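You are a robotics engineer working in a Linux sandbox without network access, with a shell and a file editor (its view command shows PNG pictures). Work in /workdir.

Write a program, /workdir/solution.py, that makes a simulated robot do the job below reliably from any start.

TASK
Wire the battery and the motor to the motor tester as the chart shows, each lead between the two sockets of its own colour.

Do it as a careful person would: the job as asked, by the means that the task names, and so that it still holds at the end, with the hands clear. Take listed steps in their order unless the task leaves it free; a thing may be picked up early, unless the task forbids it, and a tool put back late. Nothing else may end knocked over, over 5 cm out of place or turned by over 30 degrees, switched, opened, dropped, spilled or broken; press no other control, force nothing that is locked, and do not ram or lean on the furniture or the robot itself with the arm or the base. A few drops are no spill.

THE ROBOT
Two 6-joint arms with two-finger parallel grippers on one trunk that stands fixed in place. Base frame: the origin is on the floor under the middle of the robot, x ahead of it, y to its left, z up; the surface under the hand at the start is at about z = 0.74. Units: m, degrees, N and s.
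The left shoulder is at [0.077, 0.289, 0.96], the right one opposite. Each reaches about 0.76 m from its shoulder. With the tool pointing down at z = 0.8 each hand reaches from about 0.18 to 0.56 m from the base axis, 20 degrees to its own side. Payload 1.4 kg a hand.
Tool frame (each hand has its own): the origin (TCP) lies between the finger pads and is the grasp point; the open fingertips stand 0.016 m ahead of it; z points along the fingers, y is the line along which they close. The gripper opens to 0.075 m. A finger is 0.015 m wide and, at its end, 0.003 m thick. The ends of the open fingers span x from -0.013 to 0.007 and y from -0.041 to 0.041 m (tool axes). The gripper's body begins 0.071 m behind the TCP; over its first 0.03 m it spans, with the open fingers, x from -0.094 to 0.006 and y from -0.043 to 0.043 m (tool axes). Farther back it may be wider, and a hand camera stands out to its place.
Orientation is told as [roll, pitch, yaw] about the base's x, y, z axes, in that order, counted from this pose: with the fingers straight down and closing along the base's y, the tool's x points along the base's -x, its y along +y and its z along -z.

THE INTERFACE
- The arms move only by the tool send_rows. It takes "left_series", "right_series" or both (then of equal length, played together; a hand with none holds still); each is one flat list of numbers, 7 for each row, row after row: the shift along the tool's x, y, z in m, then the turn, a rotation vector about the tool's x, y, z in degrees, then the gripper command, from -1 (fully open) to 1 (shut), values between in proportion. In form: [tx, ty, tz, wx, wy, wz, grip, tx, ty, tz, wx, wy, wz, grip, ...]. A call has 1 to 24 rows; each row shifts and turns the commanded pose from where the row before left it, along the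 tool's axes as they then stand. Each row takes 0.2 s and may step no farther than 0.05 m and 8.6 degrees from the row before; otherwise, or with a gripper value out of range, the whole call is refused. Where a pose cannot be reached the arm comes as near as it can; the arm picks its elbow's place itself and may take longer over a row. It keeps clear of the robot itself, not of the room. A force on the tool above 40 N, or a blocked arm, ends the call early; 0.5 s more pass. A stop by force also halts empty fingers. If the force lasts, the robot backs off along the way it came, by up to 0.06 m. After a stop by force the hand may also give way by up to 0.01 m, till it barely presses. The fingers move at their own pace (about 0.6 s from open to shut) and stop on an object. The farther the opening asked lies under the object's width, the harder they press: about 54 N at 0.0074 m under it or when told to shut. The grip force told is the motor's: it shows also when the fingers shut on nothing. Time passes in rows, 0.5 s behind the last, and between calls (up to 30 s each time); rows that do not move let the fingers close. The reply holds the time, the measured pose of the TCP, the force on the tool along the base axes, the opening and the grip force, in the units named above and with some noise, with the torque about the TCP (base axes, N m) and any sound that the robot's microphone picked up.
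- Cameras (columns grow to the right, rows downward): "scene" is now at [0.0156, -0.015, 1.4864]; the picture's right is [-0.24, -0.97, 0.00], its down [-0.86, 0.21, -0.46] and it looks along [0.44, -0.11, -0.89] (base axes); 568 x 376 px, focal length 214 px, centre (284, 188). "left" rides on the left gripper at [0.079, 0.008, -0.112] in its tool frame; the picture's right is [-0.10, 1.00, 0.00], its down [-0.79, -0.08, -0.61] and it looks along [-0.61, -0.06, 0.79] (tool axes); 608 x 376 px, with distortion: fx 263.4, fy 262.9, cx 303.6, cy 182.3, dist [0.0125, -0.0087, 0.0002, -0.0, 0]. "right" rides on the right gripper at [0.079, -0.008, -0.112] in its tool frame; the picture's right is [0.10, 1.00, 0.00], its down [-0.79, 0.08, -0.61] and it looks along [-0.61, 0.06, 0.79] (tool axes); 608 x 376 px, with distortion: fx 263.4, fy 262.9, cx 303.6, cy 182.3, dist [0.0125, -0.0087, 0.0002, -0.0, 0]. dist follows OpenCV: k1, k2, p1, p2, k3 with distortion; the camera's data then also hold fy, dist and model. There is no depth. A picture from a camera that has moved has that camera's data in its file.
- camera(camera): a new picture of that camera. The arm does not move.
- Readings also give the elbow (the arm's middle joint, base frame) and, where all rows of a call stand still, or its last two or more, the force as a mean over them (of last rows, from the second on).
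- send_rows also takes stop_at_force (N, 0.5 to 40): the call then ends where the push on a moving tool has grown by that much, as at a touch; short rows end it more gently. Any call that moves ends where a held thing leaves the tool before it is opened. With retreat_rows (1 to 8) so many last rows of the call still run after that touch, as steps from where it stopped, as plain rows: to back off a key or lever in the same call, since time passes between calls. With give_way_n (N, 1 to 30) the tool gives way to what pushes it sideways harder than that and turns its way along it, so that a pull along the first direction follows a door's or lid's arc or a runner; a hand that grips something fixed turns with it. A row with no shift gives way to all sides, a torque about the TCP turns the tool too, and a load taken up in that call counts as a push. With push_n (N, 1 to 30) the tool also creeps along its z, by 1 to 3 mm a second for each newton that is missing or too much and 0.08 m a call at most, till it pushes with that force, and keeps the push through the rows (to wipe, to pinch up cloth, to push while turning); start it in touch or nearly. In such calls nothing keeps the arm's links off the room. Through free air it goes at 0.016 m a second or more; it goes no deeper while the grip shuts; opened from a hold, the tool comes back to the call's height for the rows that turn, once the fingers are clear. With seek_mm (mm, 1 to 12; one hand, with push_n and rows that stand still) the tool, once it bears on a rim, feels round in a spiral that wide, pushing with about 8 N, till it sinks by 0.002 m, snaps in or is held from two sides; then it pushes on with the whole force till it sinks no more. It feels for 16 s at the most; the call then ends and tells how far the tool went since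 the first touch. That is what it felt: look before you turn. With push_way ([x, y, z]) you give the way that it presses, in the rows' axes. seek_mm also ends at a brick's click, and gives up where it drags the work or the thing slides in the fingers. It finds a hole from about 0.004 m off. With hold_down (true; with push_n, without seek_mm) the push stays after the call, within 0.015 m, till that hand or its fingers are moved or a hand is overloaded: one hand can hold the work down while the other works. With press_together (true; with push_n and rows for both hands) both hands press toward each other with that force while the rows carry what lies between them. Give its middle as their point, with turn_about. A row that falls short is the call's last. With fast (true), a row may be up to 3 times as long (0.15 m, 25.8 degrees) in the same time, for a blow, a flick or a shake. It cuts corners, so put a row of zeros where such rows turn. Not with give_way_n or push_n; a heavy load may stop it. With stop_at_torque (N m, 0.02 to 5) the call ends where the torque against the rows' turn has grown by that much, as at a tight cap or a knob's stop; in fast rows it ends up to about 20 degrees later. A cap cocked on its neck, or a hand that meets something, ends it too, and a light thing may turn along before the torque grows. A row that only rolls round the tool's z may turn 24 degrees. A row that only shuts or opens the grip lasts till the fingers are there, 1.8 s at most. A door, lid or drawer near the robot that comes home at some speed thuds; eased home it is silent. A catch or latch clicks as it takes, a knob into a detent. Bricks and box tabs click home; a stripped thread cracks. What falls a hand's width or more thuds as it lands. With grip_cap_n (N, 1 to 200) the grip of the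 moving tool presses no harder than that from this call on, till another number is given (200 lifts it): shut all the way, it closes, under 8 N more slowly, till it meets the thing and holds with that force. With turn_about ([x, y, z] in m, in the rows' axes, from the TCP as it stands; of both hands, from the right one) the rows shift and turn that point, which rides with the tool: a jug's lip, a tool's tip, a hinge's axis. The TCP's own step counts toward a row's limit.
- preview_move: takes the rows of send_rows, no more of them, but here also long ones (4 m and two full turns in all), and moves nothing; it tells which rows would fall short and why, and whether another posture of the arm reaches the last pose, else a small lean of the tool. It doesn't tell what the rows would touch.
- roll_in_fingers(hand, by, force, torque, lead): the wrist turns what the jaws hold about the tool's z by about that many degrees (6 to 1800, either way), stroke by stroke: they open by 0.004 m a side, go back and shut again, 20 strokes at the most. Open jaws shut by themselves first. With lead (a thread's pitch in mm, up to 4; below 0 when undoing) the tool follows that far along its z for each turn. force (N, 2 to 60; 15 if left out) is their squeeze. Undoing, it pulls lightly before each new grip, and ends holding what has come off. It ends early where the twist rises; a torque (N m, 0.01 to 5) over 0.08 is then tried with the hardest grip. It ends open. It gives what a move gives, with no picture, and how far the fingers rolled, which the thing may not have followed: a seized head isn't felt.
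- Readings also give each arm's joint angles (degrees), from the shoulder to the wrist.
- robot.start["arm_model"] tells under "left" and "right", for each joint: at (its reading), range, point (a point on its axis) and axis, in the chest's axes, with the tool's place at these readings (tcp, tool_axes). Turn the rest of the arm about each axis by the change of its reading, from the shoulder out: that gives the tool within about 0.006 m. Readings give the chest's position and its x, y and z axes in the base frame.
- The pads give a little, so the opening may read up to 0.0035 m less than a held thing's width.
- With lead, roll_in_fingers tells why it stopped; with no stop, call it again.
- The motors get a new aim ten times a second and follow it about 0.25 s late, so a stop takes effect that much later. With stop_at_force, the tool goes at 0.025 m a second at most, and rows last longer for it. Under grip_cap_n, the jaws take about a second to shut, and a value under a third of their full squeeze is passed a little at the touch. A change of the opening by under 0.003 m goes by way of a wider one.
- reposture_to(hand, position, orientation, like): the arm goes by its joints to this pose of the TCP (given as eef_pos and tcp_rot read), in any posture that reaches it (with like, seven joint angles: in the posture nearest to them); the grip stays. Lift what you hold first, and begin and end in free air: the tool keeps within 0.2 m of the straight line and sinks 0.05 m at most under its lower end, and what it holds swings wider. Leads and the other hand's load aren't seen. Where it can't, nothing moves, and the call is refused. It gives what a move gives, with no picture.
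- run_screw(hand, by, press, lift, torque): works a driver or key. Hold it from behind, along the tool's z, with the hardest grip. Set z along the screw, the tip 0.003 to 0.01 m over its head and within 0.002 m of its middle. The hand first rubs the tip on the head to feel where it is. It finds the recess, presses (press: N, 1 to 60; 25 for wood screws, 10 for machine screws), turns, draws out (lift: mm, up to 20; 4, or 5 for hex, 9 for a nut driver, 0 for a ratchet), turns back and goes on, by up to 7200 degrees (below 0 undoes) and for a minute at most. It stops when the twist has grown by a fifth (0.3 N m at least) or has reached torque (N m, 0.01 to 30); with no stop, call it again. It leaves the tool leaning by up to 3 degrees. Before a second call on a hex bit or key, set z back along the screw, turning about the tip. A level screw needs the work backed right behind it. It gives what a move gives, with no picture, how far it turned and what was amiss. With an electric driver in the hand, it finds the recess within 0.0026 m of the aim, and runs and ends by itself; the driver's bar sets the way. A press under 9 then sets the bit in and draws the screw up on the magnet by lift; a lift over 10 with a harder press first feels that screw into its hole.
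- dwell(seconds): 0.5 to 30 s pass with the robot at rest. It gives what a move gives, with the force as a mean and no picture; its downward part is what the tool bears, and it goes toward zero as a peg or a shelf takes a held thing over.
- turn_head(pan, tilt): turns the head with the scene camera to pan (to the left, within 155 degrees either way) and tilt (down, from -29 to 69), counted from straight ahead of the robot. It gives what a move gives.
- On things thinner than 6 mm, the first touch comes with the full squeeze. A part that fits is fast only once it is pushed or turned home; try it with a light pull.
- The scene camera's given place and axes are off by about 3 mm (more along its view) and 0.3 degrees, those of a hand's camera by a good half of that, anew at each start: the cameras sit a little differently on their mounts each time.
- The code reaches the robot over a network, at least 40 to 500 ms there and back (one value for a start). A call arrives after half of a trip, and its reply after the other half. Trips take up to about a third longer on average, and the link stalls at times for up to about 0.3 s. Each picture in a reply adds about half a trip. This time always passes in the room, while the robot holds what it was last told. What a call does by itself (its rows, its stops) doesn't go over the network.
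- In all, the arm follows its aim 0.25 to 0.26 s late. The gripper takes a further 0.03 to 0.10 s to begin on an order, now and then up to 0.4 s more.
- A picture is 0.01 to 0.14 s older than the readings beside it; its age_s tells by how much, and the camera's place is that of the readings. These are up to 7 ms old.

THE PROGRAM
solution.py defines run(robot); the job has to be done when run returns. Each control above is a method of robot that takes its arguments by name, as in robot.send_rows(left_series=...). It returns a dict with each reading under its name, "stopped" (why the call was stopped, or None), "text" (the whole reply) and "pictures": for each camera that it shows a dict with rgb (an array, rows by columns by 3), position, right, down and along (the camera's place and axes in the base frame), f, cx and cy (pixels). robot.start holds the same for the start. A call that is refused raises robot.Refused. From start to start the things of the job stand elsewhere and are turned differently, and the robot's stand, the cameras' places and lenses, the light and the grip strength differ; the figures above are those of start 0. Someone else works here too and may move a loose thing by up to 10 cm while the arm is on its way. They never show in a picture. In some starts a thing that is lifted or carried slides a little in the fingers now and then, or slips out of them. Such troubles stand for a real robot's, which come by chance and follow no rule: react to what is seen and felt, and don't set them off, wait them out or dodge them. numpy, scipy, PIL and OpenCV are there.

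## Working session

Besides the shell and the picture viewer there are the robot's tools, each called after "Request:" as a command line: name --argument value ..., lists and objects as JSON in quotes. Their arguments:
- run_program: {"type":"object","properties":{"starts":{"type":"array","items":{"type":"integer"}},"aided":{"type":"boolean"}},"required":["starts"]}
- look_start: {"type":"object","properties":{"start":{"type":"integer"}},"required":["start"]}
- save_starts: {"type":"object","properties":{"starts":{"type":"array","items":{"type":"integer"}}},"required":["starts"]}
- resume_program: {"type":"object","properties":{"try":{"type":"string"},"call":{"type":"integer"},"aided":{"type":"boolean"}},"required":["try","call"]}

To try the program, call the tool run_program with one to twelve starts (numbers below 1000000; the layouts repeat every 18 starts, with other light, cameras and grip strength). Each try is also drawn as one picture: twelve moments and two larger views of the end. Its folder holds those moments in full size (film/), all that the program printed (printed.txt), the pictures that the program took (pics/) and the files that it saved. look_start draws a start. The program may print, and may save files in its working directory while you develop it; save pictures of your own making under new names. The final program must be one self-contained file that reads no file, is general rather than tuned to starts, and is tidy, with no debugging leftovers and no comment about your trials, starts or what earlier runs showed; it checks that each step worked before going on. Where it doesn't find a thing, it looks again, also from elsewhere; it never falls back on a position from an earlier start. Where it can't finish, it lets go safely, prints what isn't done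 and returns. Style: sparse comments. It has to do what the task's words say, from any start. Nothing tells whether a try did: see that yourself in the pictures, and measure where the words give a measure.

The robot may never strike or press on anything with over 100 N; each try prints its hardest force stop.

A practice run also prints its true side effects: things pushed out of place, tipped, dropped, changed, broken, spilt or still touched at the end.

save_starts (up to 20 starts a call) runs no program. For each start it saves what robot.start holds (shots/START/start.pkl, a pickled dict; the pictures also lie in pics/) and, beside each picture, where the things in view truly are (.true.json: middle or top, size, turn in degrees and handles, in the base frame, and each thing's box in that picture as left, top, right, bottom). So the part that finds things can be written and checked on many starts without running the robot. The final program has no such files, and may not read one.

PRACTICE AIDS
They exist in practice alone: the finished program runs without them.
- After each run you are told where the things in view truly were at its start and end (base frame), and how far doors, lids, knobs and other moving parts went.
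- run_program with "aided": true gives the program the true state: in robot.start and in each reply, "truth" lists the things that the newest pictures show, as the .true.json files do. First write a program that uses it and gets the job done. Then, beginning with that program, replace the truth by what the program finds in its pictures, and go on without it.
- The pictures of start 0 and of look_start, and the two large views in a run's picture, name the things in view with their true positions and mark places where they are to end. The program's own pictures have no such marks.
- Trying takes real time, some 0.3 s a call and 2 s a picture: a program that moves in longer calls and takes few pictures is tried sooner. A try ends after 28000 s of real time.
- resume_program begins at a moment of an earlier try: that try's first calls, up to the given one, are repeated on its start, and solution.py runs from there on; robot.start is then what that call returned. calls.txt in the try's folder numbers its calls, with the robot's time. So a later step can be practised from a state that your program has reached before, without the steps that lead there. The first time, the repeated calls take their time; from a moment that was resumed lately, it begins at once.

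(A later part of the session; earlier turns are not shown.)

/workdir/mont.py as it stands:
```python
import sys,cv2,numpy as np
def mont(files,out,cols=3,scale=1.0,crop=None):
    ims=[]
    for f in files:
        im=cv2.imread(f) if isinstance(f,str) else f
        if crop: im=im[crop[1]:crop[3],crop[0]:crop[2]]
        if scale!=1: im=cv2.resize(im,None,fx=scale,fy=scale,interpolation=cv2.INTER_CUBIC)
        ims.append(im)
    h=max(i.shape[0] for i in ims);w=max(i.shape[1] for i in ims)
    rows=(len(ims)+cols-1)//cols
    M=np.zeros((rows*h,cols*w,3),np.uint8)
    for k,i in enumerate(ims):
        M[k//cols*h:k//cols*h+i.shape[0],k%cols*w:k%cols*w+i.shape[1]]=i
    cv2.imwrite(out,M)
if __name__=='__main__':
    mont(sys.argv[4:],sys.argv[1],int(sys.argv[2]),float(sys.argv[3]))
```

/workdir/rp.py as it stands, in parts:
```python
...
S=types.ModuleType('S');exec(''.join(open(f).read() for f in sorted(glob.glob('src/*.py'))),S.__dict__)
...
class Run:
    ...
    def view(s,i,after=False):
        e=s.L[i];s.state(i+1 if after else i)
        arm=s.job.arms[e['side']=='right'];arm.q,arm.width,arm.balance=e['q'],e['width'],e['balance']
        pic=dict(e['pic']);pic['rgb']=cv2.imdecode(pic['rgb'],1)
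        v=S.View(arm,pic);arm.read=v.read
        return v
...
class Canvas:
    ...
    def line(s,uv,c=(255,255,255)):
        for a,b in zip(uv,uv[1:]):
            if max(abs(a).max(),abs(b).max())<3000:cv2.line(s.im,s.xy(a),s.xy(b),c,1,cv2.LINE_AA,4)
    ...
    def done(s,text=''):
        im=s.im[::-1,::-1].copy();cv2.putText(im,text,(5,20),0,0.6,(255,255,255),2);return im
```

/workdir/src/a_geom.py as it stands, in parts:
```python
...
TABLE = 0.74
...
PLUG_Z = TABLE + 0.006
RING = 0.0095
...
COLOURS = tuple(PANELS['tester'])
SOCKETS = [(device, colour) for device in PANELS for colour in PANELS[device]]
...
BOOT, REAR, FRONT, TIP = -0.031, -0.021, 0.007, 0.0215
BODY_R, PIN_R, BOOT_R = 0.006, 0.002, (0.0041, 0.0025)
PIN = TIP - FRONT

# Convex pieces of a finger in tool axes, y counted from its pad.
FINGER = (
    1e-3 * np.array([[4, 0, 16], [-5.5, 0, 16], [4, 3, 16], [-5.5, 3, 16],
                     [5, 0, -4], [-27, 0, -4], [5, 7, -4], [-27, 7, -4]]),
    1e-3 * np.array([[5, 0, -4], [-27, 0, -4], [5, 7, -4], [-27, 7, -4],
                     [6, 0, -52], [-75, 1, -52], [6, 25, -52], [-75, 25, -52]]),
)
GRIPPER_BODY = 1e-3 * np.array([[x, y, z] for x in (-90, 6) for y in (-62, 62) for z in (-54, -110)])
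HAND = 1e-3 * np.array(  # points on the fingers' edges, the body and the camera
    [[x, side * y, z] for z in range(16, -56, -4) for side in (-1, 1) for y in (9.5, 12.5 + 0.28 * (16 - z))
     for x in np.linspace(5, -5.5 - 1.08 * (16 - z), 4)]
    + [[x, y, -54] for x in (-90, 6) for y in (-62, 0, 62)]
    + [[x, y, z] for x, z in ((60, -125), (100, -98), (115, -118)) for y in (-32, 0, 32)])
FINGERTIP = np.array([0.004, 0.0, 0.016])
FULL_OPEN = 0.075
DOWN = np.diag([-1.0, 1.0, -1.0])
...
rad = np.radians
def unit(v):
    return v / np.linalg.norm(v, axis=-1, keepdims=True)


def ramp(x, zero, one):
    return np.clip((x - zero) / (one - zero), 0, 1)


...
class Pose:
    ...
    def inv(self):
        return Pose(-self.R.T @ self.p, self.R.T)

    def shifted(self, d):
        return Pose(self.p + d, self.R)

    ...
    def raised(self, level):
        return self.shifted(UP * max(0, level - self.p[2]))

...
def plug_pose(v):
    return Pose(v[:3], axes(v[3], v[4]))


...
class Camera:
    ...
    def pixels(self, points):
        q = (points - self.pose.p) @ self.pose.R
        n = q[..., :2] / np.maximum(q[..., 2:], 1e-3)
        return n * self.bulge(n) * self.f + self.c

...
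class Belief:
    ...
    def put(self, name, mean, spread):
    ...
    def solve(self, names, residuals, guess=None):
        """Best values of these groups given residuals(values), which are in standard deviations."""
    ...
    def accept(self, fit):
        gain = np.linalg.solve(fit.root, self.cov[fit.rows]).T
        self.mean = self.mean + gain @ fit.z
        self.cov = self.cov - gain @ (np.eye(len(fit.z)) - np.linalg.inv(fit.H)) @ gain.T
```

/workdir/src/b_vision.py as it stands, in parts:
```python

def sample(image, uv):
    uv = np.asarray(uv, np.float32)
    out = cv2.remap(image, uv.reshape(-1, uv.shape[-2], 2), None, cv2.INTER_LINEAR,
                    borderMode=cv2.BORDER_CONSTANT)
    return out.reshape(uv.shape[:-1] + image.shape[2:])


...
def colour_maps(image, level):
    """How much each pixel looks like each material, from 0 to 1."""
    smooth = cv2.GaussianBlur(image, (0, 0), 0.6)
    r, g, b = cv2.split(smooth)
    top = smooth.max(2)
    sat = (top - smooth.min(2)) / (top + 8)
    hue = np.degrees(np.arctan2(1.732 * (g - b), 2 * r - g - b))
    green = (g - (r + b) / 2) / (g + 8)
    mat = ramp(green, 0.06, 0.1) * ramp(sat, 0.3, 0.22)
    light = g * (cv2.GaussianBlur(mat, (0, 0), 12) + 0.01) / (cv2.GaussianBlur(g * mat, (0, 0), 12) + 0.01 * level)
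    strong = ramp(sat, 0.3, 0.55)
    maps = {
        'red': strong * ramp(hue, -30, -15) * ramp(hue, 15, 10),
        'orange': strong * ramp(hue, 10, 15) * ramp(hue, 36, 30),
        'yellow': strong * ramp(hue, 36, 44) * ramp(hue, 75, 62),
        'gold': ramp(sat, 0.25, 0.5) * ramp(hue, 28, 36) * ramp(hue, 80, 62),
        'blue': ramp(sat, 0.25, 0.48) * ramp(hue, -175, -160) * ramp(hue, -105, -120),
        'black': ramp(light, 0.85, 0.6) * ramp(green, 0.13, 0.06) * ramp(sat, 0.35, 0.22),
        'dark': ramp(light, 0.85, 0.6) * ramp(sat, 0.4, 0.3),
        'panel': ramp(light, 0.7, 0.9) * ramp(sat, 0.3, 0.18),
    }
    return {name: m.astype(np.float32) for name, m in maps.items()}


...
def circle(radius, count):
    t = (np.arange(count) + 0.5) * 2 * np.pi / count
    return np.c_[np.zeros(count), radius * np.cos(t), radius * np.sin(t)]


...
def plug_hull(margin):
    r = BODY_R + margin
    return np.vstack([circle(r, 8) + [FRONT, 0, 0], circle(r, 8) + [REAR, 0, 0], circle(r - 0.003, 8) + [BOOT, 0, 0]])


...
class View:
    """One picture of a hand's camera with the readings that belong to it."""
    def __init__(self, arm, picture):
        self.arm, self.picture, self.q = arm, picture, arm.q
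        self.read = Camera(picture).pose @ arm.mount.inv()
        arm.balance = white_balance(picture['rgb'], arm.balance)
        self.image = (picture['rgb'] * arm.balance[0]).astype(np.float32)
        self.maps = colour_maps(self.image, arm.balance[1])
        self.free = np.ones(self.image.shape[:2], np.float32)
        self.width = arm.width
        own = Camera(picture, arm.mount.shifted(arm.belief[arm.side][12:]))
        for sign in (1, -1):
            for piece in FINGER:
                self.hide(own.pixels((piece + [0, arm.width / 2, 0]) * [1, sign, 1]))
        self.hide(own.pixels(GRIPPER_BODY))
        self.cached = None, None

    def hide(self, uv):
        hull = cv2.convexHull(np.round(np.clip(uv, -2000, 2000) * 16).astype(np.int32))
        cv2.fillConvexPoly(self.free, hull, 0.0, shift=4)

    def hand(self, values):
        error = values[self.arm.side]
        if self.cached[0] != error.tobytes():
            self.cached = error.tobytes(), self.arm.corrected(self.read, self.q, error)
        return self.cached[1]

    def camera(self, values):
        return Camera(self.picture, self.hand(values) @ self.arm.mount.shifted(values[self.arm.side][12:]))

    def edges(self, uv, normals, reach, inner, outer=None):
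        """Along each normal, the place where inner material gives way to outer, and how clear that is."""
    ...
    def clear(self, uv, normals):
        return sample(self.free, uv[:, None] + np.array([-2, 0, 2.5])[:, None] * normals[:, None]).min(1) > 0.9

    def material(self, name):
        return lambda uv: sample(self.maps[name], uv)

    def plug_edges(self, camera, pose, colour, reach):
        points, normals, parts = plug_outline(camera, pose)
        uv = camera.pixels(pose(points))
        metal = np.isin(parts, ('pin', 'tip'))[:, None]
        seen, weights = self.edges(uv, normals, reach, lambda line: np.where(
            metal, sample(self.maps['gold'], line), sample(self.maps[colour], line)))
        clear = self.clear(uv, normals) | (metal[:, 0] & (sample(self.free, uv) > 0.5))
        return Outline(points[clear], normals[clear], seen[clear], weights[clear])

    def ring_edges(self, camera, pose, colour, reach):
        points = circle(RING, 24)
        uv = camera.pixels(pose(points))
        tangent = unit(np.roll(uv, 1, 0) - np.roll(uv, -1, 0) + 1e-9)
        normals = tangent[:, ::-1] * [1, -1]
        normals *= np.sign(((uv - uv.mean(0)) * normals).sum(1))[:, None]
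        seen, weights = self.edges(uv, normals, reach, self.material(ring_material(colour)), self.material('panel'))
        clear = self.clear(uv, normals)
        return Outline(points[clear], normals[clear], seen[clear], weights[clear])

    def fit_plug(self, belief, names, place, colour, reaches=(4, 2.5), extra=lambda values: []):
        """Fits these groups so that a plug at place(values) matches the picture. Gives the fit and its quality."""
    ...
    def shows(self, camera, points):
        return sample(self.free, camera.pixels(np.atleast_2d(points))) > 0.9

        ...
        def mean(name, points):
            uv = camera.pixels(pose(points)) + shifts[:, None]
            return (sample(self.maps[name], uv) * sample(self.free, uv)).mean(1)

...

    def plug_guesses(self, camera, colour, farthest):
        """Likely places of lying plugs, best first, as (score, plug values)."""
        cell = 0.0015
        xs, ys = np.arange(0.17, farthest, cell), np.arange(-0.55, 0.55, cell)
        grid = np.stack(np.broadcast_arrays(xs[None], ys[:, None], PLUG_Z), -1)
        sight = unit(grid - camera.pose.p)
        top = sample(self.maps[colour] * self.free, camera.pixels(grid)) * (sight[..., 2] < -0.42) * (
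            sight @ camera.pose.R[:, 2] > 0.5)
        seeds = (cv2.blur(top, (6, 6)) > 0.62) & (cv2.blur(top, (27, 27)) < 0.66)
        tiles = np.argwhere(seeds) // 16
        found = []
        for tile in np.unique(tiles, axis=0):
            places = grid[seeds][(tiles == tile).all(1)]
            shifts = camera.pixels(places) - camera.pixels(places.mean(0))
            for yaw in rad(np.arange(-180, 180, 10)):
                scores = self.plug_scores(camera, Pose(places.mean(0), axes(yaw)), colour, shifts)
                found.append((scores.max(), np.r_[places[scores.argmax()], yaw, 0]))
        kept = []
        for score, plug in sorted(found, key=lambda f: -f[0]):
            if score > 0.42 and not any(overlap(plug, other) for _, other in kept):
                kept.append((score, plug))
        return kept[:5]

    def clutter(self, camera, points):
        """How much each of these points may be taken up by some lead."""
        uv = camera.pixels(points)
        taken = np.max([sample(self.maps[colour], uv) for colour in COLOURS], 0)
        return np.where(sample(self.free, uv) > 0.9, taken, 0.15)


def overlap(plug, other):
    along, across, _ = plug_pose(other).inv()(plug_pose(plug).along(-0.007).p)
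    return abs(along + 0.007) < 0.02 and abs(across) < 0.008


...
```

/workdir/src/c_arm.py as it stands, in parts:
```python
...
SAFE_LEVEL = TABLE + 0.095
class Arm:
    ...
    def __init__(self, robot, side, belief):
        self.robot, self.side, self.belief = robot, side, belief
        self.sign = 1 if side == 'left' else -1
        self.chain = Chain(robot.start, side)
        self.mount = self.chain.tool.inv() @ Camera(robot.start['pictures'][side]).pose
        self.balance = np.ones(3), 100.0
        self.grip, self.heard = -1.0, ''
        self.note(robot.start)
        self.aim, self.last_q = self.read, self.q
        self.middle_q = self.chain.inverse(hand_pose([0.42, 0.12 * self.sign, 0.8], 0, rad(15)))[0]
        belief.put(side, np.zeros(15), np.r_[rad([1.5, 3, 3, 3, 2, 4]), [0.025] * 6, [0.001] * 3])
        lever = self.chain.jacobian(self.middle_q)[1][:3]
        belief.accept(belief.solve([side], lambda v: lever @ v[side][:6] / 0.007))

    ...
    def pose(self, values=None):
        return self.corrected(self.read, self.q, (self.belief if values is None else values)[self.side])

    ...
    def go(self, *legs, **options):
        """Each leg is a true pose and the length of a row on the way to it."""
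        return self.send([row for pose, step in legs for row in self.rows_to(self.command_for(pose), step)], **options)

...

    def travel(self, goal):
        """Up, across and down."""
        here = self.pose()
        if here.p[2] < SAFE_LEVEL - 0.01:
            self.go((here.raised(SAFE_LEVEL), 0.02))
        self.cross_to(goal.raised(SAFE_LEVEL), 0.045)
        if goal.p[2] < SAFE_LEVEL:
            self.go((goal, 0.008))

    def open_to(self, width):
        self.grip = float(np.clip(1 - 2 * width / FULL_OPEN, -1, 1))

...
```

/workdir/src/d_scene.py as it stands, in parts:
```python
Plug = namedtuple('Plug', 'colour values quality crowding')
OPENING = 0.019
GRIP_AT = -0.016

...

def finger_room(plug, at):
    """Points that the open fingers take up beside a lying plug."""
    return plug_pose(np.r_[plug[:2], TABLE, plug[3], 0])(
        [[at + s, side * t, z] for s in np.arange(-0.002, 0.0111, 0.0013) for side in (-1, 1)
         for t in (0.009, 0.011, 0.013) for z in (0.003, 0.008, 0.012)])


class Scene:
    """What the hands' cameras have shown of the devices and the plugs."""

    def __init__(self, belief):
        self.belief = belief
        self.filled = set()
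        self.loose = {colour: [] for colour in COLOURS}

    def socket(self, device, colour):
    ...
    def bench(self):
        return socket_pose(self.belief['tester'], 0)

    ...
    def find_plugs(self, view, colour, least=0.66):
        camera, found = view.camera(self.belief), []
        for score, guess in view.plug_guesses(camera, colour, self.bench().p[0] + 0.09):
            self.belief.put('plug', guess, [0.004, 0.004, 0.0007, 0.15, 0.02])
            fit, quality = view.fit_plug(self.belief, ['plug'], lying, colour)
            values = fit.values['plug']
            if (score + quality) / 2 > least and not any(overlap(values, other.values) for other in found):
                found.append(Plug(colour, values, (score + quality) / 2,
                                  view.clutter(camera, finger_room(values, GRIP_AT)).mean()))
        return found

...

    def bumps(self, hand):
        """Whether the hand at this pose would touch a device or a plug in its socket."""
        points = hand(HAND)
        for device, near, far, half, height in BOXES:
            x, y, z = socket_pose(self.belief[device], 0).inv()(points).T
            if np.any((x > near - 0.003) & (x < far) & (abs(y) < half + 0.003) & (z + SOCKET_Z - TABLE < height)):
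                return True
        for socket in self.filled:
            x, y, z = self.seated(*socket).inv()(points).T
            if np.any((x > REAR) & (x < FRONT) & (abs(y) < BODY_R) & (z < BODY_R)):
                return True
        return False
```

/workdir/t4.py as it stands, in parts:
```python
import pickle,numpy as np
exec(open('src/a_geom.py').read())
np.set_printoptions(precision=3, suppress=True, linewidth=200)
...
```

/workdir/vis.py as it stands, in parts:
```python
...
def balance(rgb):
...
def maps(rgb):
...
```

View /workdir/v/m.png

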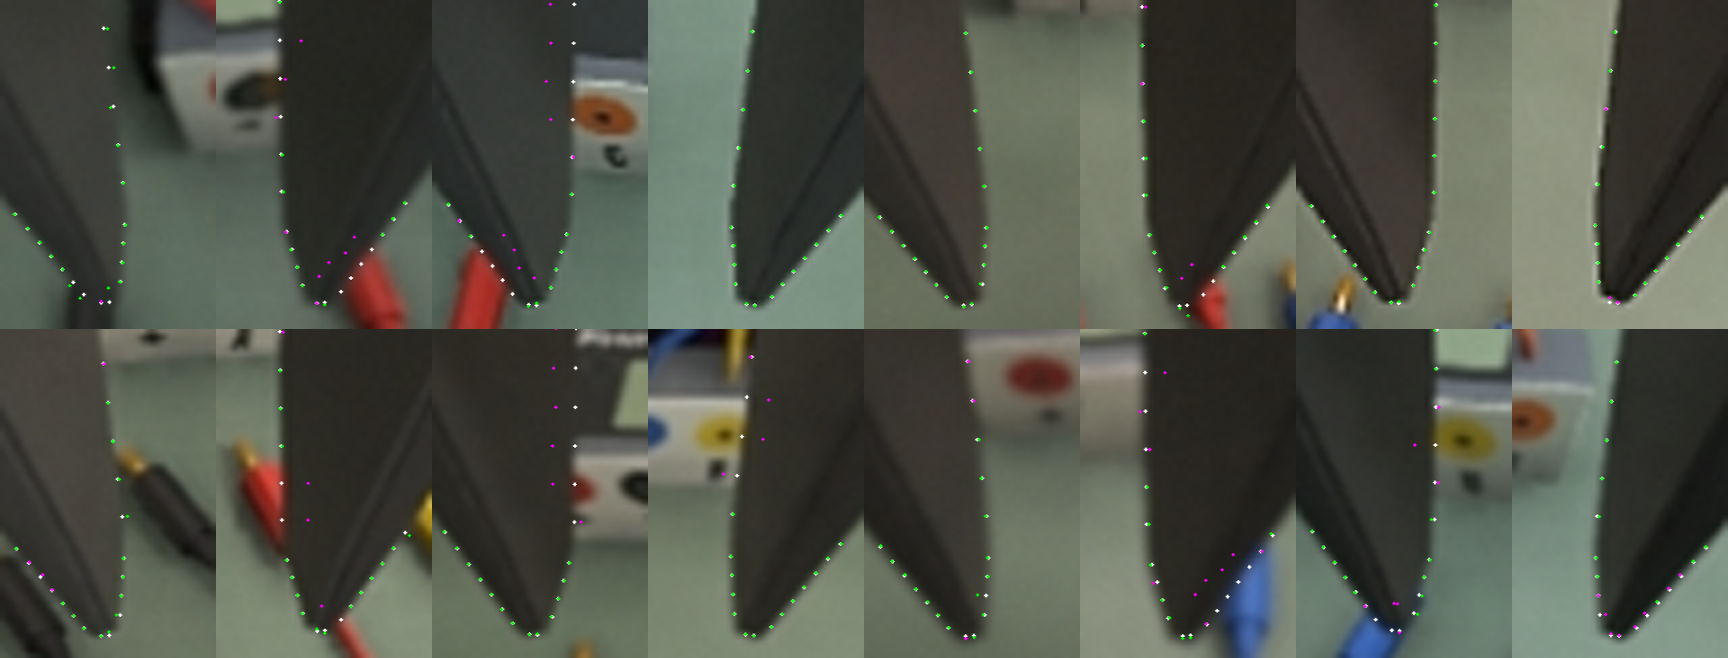

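```bash
cd /workdir && cp -r src old/src2 && python - <<'EOF'
import re
def sub(path,a,b,n=1):
    s=open(path).read();assert s.count(a)>=1,(path,a);open(path,'w').write(s.replace(a,b) if n==0 else s.replace(a,b,n))
A,B,C='src/a_geom.py','src/b_vision.py','src/c_arm.py'
s=open(A).read()
i,j=s.index('# Convex pieces of a finger'),s.index('FULL_OPEN')
s=s[:i]+'''# Convex pieces of a finger in tool axes, y counted from its pad.
FINGER = (
    1e-3 * np.array([[5.5, 0, 16], [-5.8, 0, 16], [5.5, 2.7, 16], [-5.8, 2.7, 16],
                     [6, 0, -4], [-22.4, 0, -4], [6, 5.9, -4], [-22.4, 5.9, -4]]),
    1e-3 * np.array([[6, 0, -4], [-23, 0, -4], [6, 6.5, -4], [-23, 6.5, -4],
                     [7, 0, -52], [-75, 0, -52], [7, 26, -52], [-75, 26, -52]]),
)
GRIPPER_BODY = 1e-3 * np.array([[x, y, z] for x in (-90, 7) for y in (-62, 62) for z in (-54, -110)])
HAND = 1e-3 * np.array(  # points on the fingers' edges, the body and the camera
    [[x, side * y, z] for z in range(16, -56, -4) for side in (-1, 1) for y in (9.5, 12.5 + 0.28 * (16 - z))
     for x in np.linspace(6, -5.8 - 0.95 * (16 - z), 4)]
    + [[x, y, -54] for x in (-90, 6) for y in (-62, 0, 62)]
    + [[x, y, z] for x, z in ((60, -125), (100, -98), (115, -118)) for y in (-32, 0, 32)])
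FINGERTIP = np.array([0.0055, 0.0, 0.016])
'''+s[j:]
s=s.replace("PIN = TIP - FRONT\n","PIN = TIP - FRONT\nCABLE, CABLE_R = 0.22, 0.0023\n")
open(A,'w').write(s)

sub(B,"        'panel': ramp(light, 0.7, 0.9) * ramp(sat, 0.3, 0.18),\n","        'panel': ramp(light, 0.7, 0.9) * ramp(sat, 0.3, 0.18),\n        'mat': mat,\n")
sub(B,'''        own = Camera(picture, arm.mount.shifted(arm.belief[arm.side][12:]))
''','''        own = self.own_camera(arm.belief)
''')
sub(B,'''        self.cached = None, None
''','''        self.past_fingers = self.free.copy()
        self.holding = False
        self.cached = None, None
''')
sub(B,'''    def camera(self, values):
        return Camera(self.picture, self.hand(values) @ self.arm.mount.shifted(values[self.arm.side][12:]))
''','''    def own_camera(self, values):
        return Camera(self.picture, self.arm.mount @ Pose(values[self.arm.side][12:], np.eye(3)))

    def camera(self, values):
        return Camera(self.picture, self.hand(values) @ self.own_camera(values).pose)
''')
sub(B,'''    def material(self, name):''','''    def sight_fingers(self):
        """Finds from the outlines of the empty fingers how the camera sits on its mount."""
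        belief, side = self.arm.belief, self.arm.side
        corners = FINGER[0][[6, 2, 0, 1, 5]] + [0, self.width / 2, 0]
        along = [(a + (b - a) * t, b - a) for a, b, count in zip(corners, corners[1:], (7, 2, 4, 6))
                 for t in np.arange(1, count + 1) / (count + 1)]
        points, ways = np.array(along).transpose(1, 0, 2)
        points, ways = np.vstack([points, points * [1, -1, 1]]), np.vstack([ways, ways * [-1, 1, -1]])
        fit, values = None, belief
        for reach in (8, 5, 3, 2):
            camera = self.own_camera(values)
            uv = camera.pixels(points)
            normals = unit(camera.pixels(points + 0.01 * ways) - uv)[:, ::-1] * [1, -1]
            normals *= -np.sign(normals[7, 1])
            inside = [[x, sign * (self.width / 2 + 0.002), z] for x in (-6, 0, 5) for z in (-8, -4, 0) for sign in (1, -1)]
            finger = np.median(sample(self.image, camera.pixels(np.array(inside) * [1e-3, 1, 1e-3])), 0)
            contrast = max(20, 1.6 * abs(self.arm.balance[1] - finger[1]))
            seen, weights = self.edges(uv, normals, reach, lambda line: ramp(
                np.linalg.norm(sample(self.image, line) - finger, axis=-1) / contrast, 0.5, 0.25), self.material('mat'))
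            fit = belief.solve([side], lambda v: weights * ((self.own_camera(v).pixels(points) - seen) * normals).sum(1) / 0.7, fit)
            values = fit.values
        belief.accept(fit)
        return weights.mean()

    def material(self, name):''')
sub(B,'''        clear = self.clear(uv, normals) | (metal[:, 0] & (sample(self.free, uv) > 0.5))
''','''        clear = self.clear(uv, normals) | (metal[:, 0] & (sample(self.free, uv) > 0.5))
        golden = colour in ('orange', 'yellow')
        if self.holding and colour != 'black':
            clear |= (parts != 'side') & (sample(self.past_fingers, uv + 2 * normals) < 0.5) & ~metal[:, 0]
        if self.holding and not golden:
            clear |= metal[:, 0]
        if golden:
            pin = camera.pixels(pose([[FRONT, 0, 0], [TIP, 0, 0]]))
            across = unit(pin[1] - pin[0])[::-1] * [1, -1]
            half = PIN_R * camera.f[0] / np.linalg.norm(pose.p - camera.pose.p)
            clear &= (parts != 'front') | (abs((uv - pin[0]) @ across) > half + 0.5)
''')
sub(C,"[0.025] * 6, [0.001] * 3])","[0.025] * 6, 0.0015, 0.0015, 0.0035])")
EOF
cat > t12.py <<'EOF'
from rp import *
out=[]
for st in range(18):
  s=pickle.load(open('shots/%d/start.pkl'%st,'rb'))
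  job=S.Job(types.SimpleNamespace(start=s))
  for arm in job.arms:
    v=S.View(arm,s['pictures'][arm.side]);w=v.sight_fingers()
    i=job.belief.index[arm.side][12:]
    out.append(np.r_[arm.mount.R@job.belief.mean[i]*1e3,w,np.sqrt(job.belief.cov[i,i])*1e3])
print(np.round(np.array(out).T,1))
EOF
python t12.py
```

```text
[[-0.8  0.6 -0.9  0.   0.3 -1.7 -0.1 -0.4  1.3 -1.3  0.9 -0.5 -0.   0.3 -2.4 -1.4  0.  -2.5 -0.3  2.6 -1.   1.8 -0.9  0.4  0.9  0.2 -1.4  0.   1.7  0.7  1.4 -1.2  0.6 -0.9 -3.8 -0. ]
 [-0.5  0.3  0.5  0.3 -0.5 -0.7 -0.6  2.   1.7  1.3  1.   1.9 -0.4  0.3 -2.2  2.5  0.5  1.2  0.1  0.2 -0.2 -1.9  0.1  1.4 -1.3 -0.   1.6 -0.3  1.3  2.8  0.2  0.6  0.9  0.8  0.8  1. ]
 [-0.8  1.1 -1.7 -1.5 -1.7  3.4 -0.6  0.2 -0.2  2.4 -2.3  1.3  0.4 -0.3  0.4 -0.1  1.4  3.6 -0.3 -2.2  0.5 -1.9 -1.2  4.4  1.2 -0.   0.8 -0.6 -3.  -0.2  2.7 -1.4 -1.  -1.4  3.7  0.2]
 [ 0.6  0.8  0.9  1.   0.7  0.7  0.8  0.9  0.7  0.9  0.7  0.9  0.8  0.1  0.9  0.9  0.5  0.8  0.9  0.8  0.8  0.8  0.8  0.3  0.9  0.9  0.9  0.9  1.   0.9  0.9  0.9  0.6  0.7  0.9  0.7]
 [ 0.1  0.1  0.1  0.1  0.1  0.1  0.1  0.1  0.1  0.1  0.1  0.1  0.1  0.8  0.1  0.1  0.2  0.1  0.1  0.1  0.1  0.1  0.1  0.1  0.1  0.1  0.1  0.1  0.1  0.1  0.1  0.1  0.1  0.1  0.1  0.1]
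 [ 0.2  0.2  0.2  0.2  0.2  0.2  0.2  0.2  0.2  0.2  0.2  0.2  0.2  1.5  0.2  0.2  0.2  0.2  0.2  0.2  0.2  0.2  0.2  0.5  0.2  0.2  0.2  0.2  0.2  0.2  0.2  0.2  0.2  0.2  0.2  0.2]
 [ 0.4  0.4  0.3  0.3  0.4  0.4  0.4  0.4  0.4  0.3  0.4  0.4  0.4  3.1  0.4  0.3  0.8  0.4  0.4  0.4  0.4  0.4  0.4  0.6  0.4  0.3  0.3  0.3  0.3  0.4  0.4  0.3  0.4  0.5  0.3  0.4]]
```

```bash
cd /workdir && cat > t13.py <<'EOF'
from rp import *
ims=[]
for st,k in ((6,1),(8,0),(11,1),(16,0),(16,1)):
    s=pickle.load(open('shots/%d/start.pkl'%st,'rb'))
    job=S.Job(types.SimpleNamespace(start=s));arm=job.arms[k]
    v=S.View(arm,s['pictures'][arm.side]);w=v.sight_fingers()
    c=v.own_camera(job.belief)
    C=Canvas(v,(180,90,430,230),2)
    for sg in (1,-1): C.line(c.pixels((S.FINGER[0][[6, 2, 0, 1, 5]] + [0, v.width / 2, 0])*[1,sg,1]),(0,255,255))
    ims.append(C.done('%d %d'%(st,k)));print(arm.balance)
    ims.append(Canvas(np.uint8(255*np.dstack([v.maps['mat']]*3)),(180,90,430,230),2).done())
mont(ims,'v/m.png',4,0.9)
EOF
python t13.py
```

```text
(array([0.9121, 1.    , 1.0947]), np.float64(133.0))
(array([0.9132, 1.    , 1.041 ]), np.float64(116.0))
(array([0.9526, 1.    , 1.0393]), np.float64(132.0))
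(array([0.9553, 1.    , 1.059 ]), np.float64(100.0))
(array([0.9406, 1.    , 1.0619]), np.float64(123.0))
```

View /workdir/v/m.png

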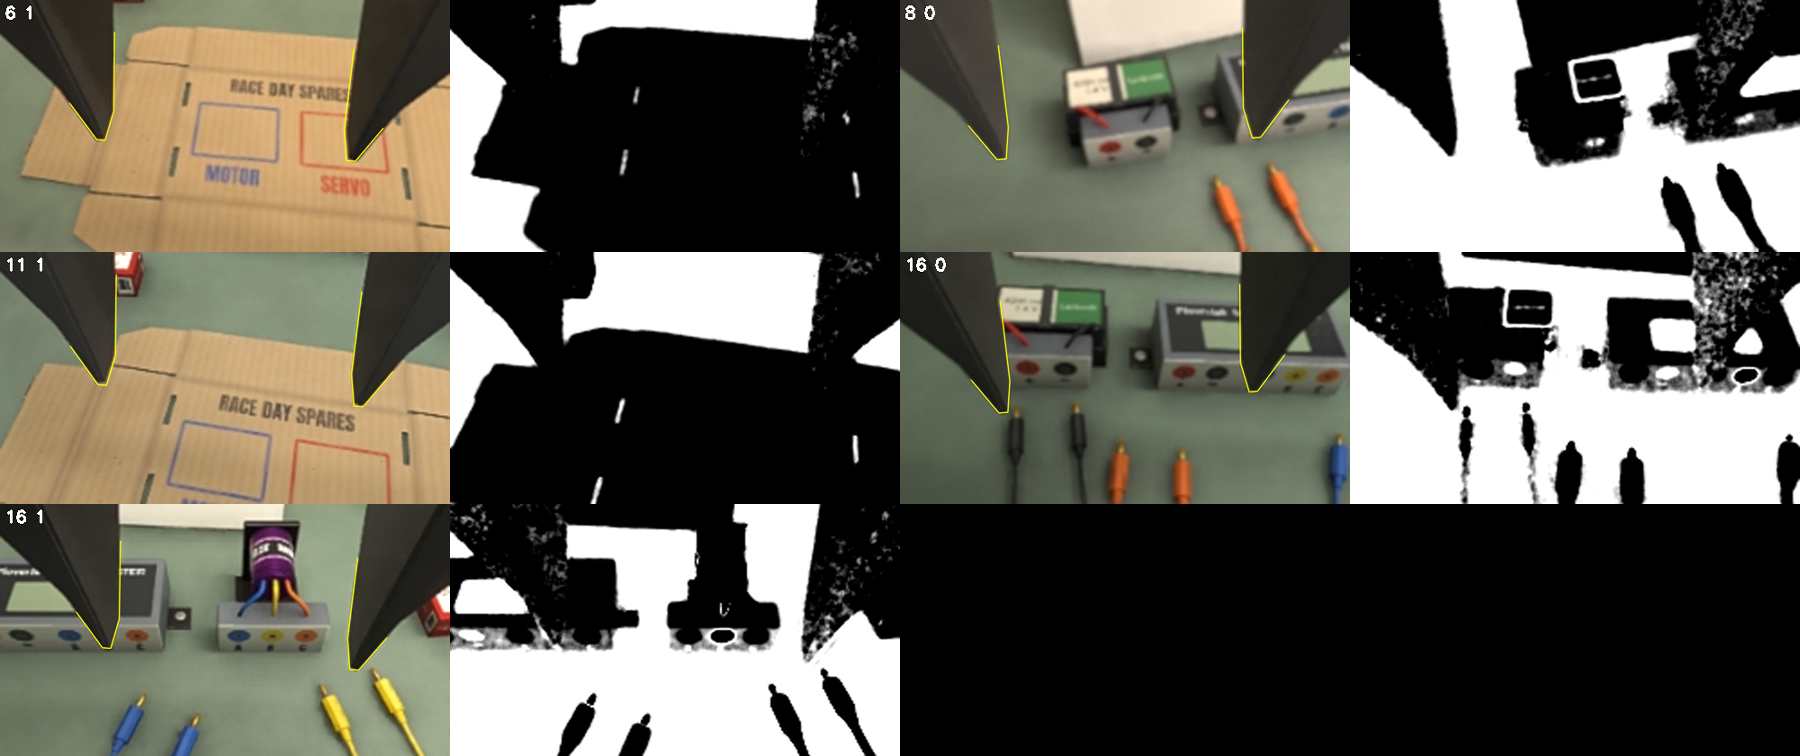

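```bash
cd /workdir && python - <<'EOF'
def sub(path,a,b,n=1):
    s=open(path).read();assert s.count(a)>=1,(path,a);open(path,'w').write(s.replace(a,b) if n==0 else s.replace(a,b,n))
A,B,C,D='src/a_geom.py','src/b_vision.py','src/c_arm.py','src/d_scene.py'
sub(A,"CABLE, CABLE_R = 0.22, 0.0023\n","CABLE_Z = TABLE + 0.0023\n")
sub(B,'''        belief.accept(fit)
        return weights.mean()
''','''        if weights.reshape(2, -1).mean(1).min() < 0.6:
            return False
        belief.accept(fit)
        return True
''')
sub(B,'''"""Finds from the outlines of the empty fingers how the camera sits on its mount."""''','''"""Finds from the open fingers' outlines how the camera sits on its mount. False if they are unclear."""''')
sub(B,'''    def plug_guesses(self, camera, colour, farthest):
        """Likely places of lying plugs, best first, as (score, plug values)."""
        cell = 0.0015
        xs, ys = np.arange(0.17, farthest, cell), np.arange(-0.55, 0.55, cell)
        grid = np.stack(np.broadcast_arrays(xs[None], ys[:, None], PLUG_Z), -1)
        sight = unit(grid - camera.pose.p)
        top = sample(self.maps[colour] * self.free, camera.pixels(grid)) * (sight[..., 2] < -0.42) * (
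            sight @ camera.pose.R[:, 2] > 0.5)
''','''    def from_above(self, camera, material, level, farthest):
        """A grid of places at that level, and how much each shows the material."""
        xs, ys = np.arange(0.17, farthest, CELL), np.arange(-0.55, 0.55, CELL)
        grid = np.stack(np.broadcast_arrays(xs[None], ys[:, None], level), -1)
        sight = unit(grid - camera.pose.p)
        steep = (sight[..., 2] < -0.42) & (sight @ camera.pose.R[:, 2] > 0.5)
        return grid, sample(self.maps[material] * self.free, camera.pixels(grid)) * steep

    def cable_pieces(self, camera, colour, farthest):
        """Straight pieces of a cable with bare mat on both sides, as plug values."""
        grid, own = self.from_above(camera, colour, CABLE_Z, farthest)
        mat = self.from_above(camera, 'mat', CABLE_Z, farthest)[1]
        x, y = np.meshgrid(*[np.arange(-14, 15) * CELL] * 2)
        found = []
        for yaw in rad(np.arange(-90, 90, 15)):
            along, across = abs(x * np.cos(yaw) + y * np.sin(yaw)), abs(y * np.cos(yaw) - x * np.sin(yaw))
            line, sides = (along < 0.012) & (across < 0.001), (along < 0.014) & (across > 0.006) & (across < 0.014)
            score = cv2.filter2D(own, -1, line / line.sum()) * (cv2.filter2D(mat, -1, sides / sides.sum()) > 0.95)
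            peaks = (score > 0.75) & (score >= cv2.dilate(score, np.ones((7, 7))))
            found += [np.r_[place, yaw, 0] for place in grid[peaks]]
        return found

    def plug_guesses(self, camera, colour, farthest):
        """Likely places of lying plugs, best first, as (score, plug values)."""
        grid, top = self.from_above(camera, colour, PLUG_Z, farthest)
''')
s=open(B).read()
i,j=s.index('    def clutter('),s.index('def overlap(')
s=s[:i]+'''    def clutter(self, camera, points, plug=None):
        """The share of these points that seems taken up by leads, not counting the plug itself."""
        uv = camera.pixels(points)
        known = sample(self.free, uv) > 0.9
        if plug is not None:
            hull = cv2.convexHull(camera.pixels(plug_pose(plug)(plug_hull(0))).astype(np.float32))
            known &= np.array([cv2.pointPolygonTest(hull, (float(u), float(v)), True) < -1.5 for u, v in uv])
        taken = ramp(np.max([sample(self.maps[colour], uv) for colour in COLOURS], 0), 0.45, 0.8)
        return (taken[known].sum() + 0.3) / (known.sum() + 3)


'''+s[j:]
s=s.replace("\n\ndef sample(","\n\nCELL = 0.0015\n\n\ndef sample(",1)
open(B,'w').write(s)

sub(C,'''    def travel(self, goal):
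        """Up, across and down."""
        here = self.pose()
        if here.p[2] < SAFE_LEVEL - 0.01:
            self.go((here.raised(SAFE_LEVEL), 0.02))
''','''    def travel(self, goal, width):
        """Up, across and down. The fingers go to that width only once they are clear of the leads."""
        here = self.pose()
        if here.p[2] < SAFE_LEVEL - 0.01:
            self.go((here.raised(SAFE_LEVEL), 0.02))
        self.open_to(width)
''')

s=open(D).read()
s=s.replace("GRIP_AT = -0.016","GRIP_AT = -0.015")
i,j=s.index('def finger_room'),s.index('class Scene')
s=s[:i]+'''def finger_room(plug, at):
    """Points beside a lying plug that the open fingers pass through."""
    return plug_pose(np.r_[plug[:2], TABLE, plug[3], 0])(
        [[at + s, side * t, z] for z, near, far in ((0.0025, -0.002, 0.012), (0.013, -0.005, 0.015))
         for s in np.linspace(near, far, 12) for side in (-1, 1) for t in (0.008, 0.0105, 0.013)])


'''+s[j:]
s=s.replace('''                found.append(Plug(colour, values, (score + quality) / 2,
                                  view.clutter(camera, finger_room(values, GRIP_AT)).mean()))
''','''                crowding = min(view.clutter(camera, finger_room(values, at), values) for at in LANDINGS)
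                found.append(Plug(colour, values, (score + quality) / 2, crowding))
''')
s=s.replace("GRIP_AT = -0.015\n","GRIP_AT = -0.015\nLANDINGS = (GRIP_AT, -0.019, -0.011, -0.023, -0.007)\n")
s=s.replace('''    def bumps(self, hand):''','''    def depth_seen(self, view, device, colour):
        """How deep the pin is in this socket: 0 if the plug is gone, None if the picture does not tell."""
        view.free = view.past_fingers.copy()
        camera, socket = view.camera(self.belief), self.socket(device, colour)
        body = socket([[s, t, 0.003] for s in np.linspace(-0.026, -0.014, 6) for t in (-0.002, 0, 0.002)])
        if not view.shows(camera, np.vstack([body, socket.along(-0.04).p])).all():
            return None
        if sample(view.maps[colour], camera.pixels(body)).mean() < 0.4:
            return 0 if sample(view.maps['mat'] + view.maps['panel'], camera.pixels(body)).mean() > 0.5 else None
        view.hide(camera.pixels(socket(circle(RING + 0.001, 12))))
        view.hide(camera.pixels(socket([[s, t, 0] for s in (-0.008, 0.02) for t in (-0.004, 0.004)])))
        best = 0.55, None
        for depth in (0.0135, 0.009, 0.0045):
            self.belief.put('seat', [depth - TIP, 0, 0, 0, 0], [0.003, 0.0004, 0.0003, 0.02, 0.01])
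            fit, quality = view.fit_plug(self.belief, ['seat'], lambda v: socket @ plug_pose(v['seat']), colour)
            if quality > best[0]:
                best = quality + 0.1, fit.values['seat'][0] + TIP
        return best[1]

    def exposure(self, point, colour):
        """How surely this lead, once plugged in, hangs over that point."""
        ends = [self.bench().inv()(self.socket(*socket).p)[1] for socket in SOCKETS if socket[1] == colour]
        ahead, left, _ = self.bench().inv()(point)
        return ramp(min(left - min(ends), max(ends) - left), -0.03, 0.01) * ramp(ahead, -0.19, -0.14)

    def bumps(self, hand):''')
open(D,'w').write(s)
EOF
cat > t14.py <<'EOF'
from rp import *
R=Run('011')
for i in (11,23,36,43,51,81,94,95,96,97,98,102,103,106,116,117,118):
    v=R.view(i,True);sc=R.job.scene;sc.filled=set(R.L[i]['filled'])
    o=[]
    for so in S.SOCKETS:
        d=sc.depth_seen(v,*so)
        o.append('%s%s%s:%s'%(so[0][0],so[1][:3],'*' if so in sc.filled else ' ','  - ' if d is None else '%4.1f'%(d*1e3)))
    print(i,' '.join(o))
EOF
python t14.py
```

```text
11 bred : 0.0 bbla : 0.0 tred*:14.2 tbla : 0.0 tblu : 0.0 tyel : 0.0 tora : 0.0 mblu : 0.0 myel : 0.0 mora : 0.0
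23 bred*:15.0 bbla : 0.0 tred*:14.5 tbla*:14.6 tblu : 0.0 tyel : 0.0 tora : 0.0 mblu : 0.0 myel :  -  mora :  - 
36 bred*:13.5 bbla*:14.4 tred*:13.6 tbla*:  -  tblu :  -  tyel : 0.0 tora*:12.3 mblu : 0.0 myel : 0.0 mora : 0.0
43 bred*:14.1 bbla*:13.5 tred*:13.8 tbla*:14.8 tblu : 0.0 tyel :  -  tora*:  -  mblu : 0.0 myel : 0.0 mora : 0.0
51 bred*:13.9 bbla*: 0.0 tred*:13.7 tbla*:14.0 tblu : 0.0 tyel*:14.8 tora*:12.7 mblu :  -  myel :  -  mora : 0.0
81 bred*:14.5 bbla*:  -  tred*:14.2 tbla*:14.5 tblu : 0.0 tyel*:15.0 tora*:13.7 mblu :  -  myel*:12.4 mora : 0.0
94 bred*:14.0 bbla*: 0.0 tred*:13.8 tbla*:14.1 tblu : 0.0 tyel*:14.9 tora*:12.8 mblu*:  -  myel*:13.1 mora*:13.4
95 bred*:  -  bbla*:  -  tred*:  -  tbla*:  -  tblu :  -  tyel*:  -  tora*:  -  mblu*:  -  myel*:13.9 mora*:17.0
96 bred*:  -  bbla*:  -  tred*:  -  tbla*:  -  tblu :  -  tyel*:12.9 tora*: 9.9 mblu*:13.9 myel*:10.9 mora*:15.0
97 bred*:  -  bbla*:  -  tred*:  -  tbla*:  -  tblu :  -  tyel*:  -  tora*:  -  mblu*:  -  myel*:  -  mora*:  - 
98 bred*:14.3 bbla*:14.2 tred*:  -  tbla*:  -  tblu :  -  tyel*:  -  tora*:  -  mblu*:13.7 myel*:10.8 mora*:13.4
102 bred*:15.4 bbla*:15.3 tred*:  -  tbla*:14.9 tblu : 0.0 tyel*:13.9 tora*:12.3 mblu*:14.4 myel*:12.2 mora*:13.7
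103 bred*:  -  bbla*:  -  tred*:14.1 tbla*:15.1 tblu : 0.0 tyel*:15.6 tora*:13.7 mblu*:  -  myel*:12.3 mora*:14.7
106 bred*:  -  bbla*:  -  tred*:  -  tbla*:  -  tblu :  -  tyel*:  -  tora*:  -  mblu*:  -  myel*:12.6 mora*:13.3
116 bred*:15.5 bbla*:14.8 tred*:13.3 tbla*:14.0 tblu : 0.0 tyel*:13.9 tora*:  -  mblu*:  -  myel*:  -  mora*:  - 
117 bred*:  -  bbla*:  -  tred*:  -  tbla*:  -  tblu : 0.0 tyel*:14.8 tora*:13.1 mblu*:14.0 myel*:10.6 mora*:  - 
118 bred*:  -  bbla*:  -  tred*:  -  tbla*:11.1 tblu : 0.0 tyel*:15.0 tora*:13.0 mblu*:13.7 myel*:11.8 mora*:  - 
```

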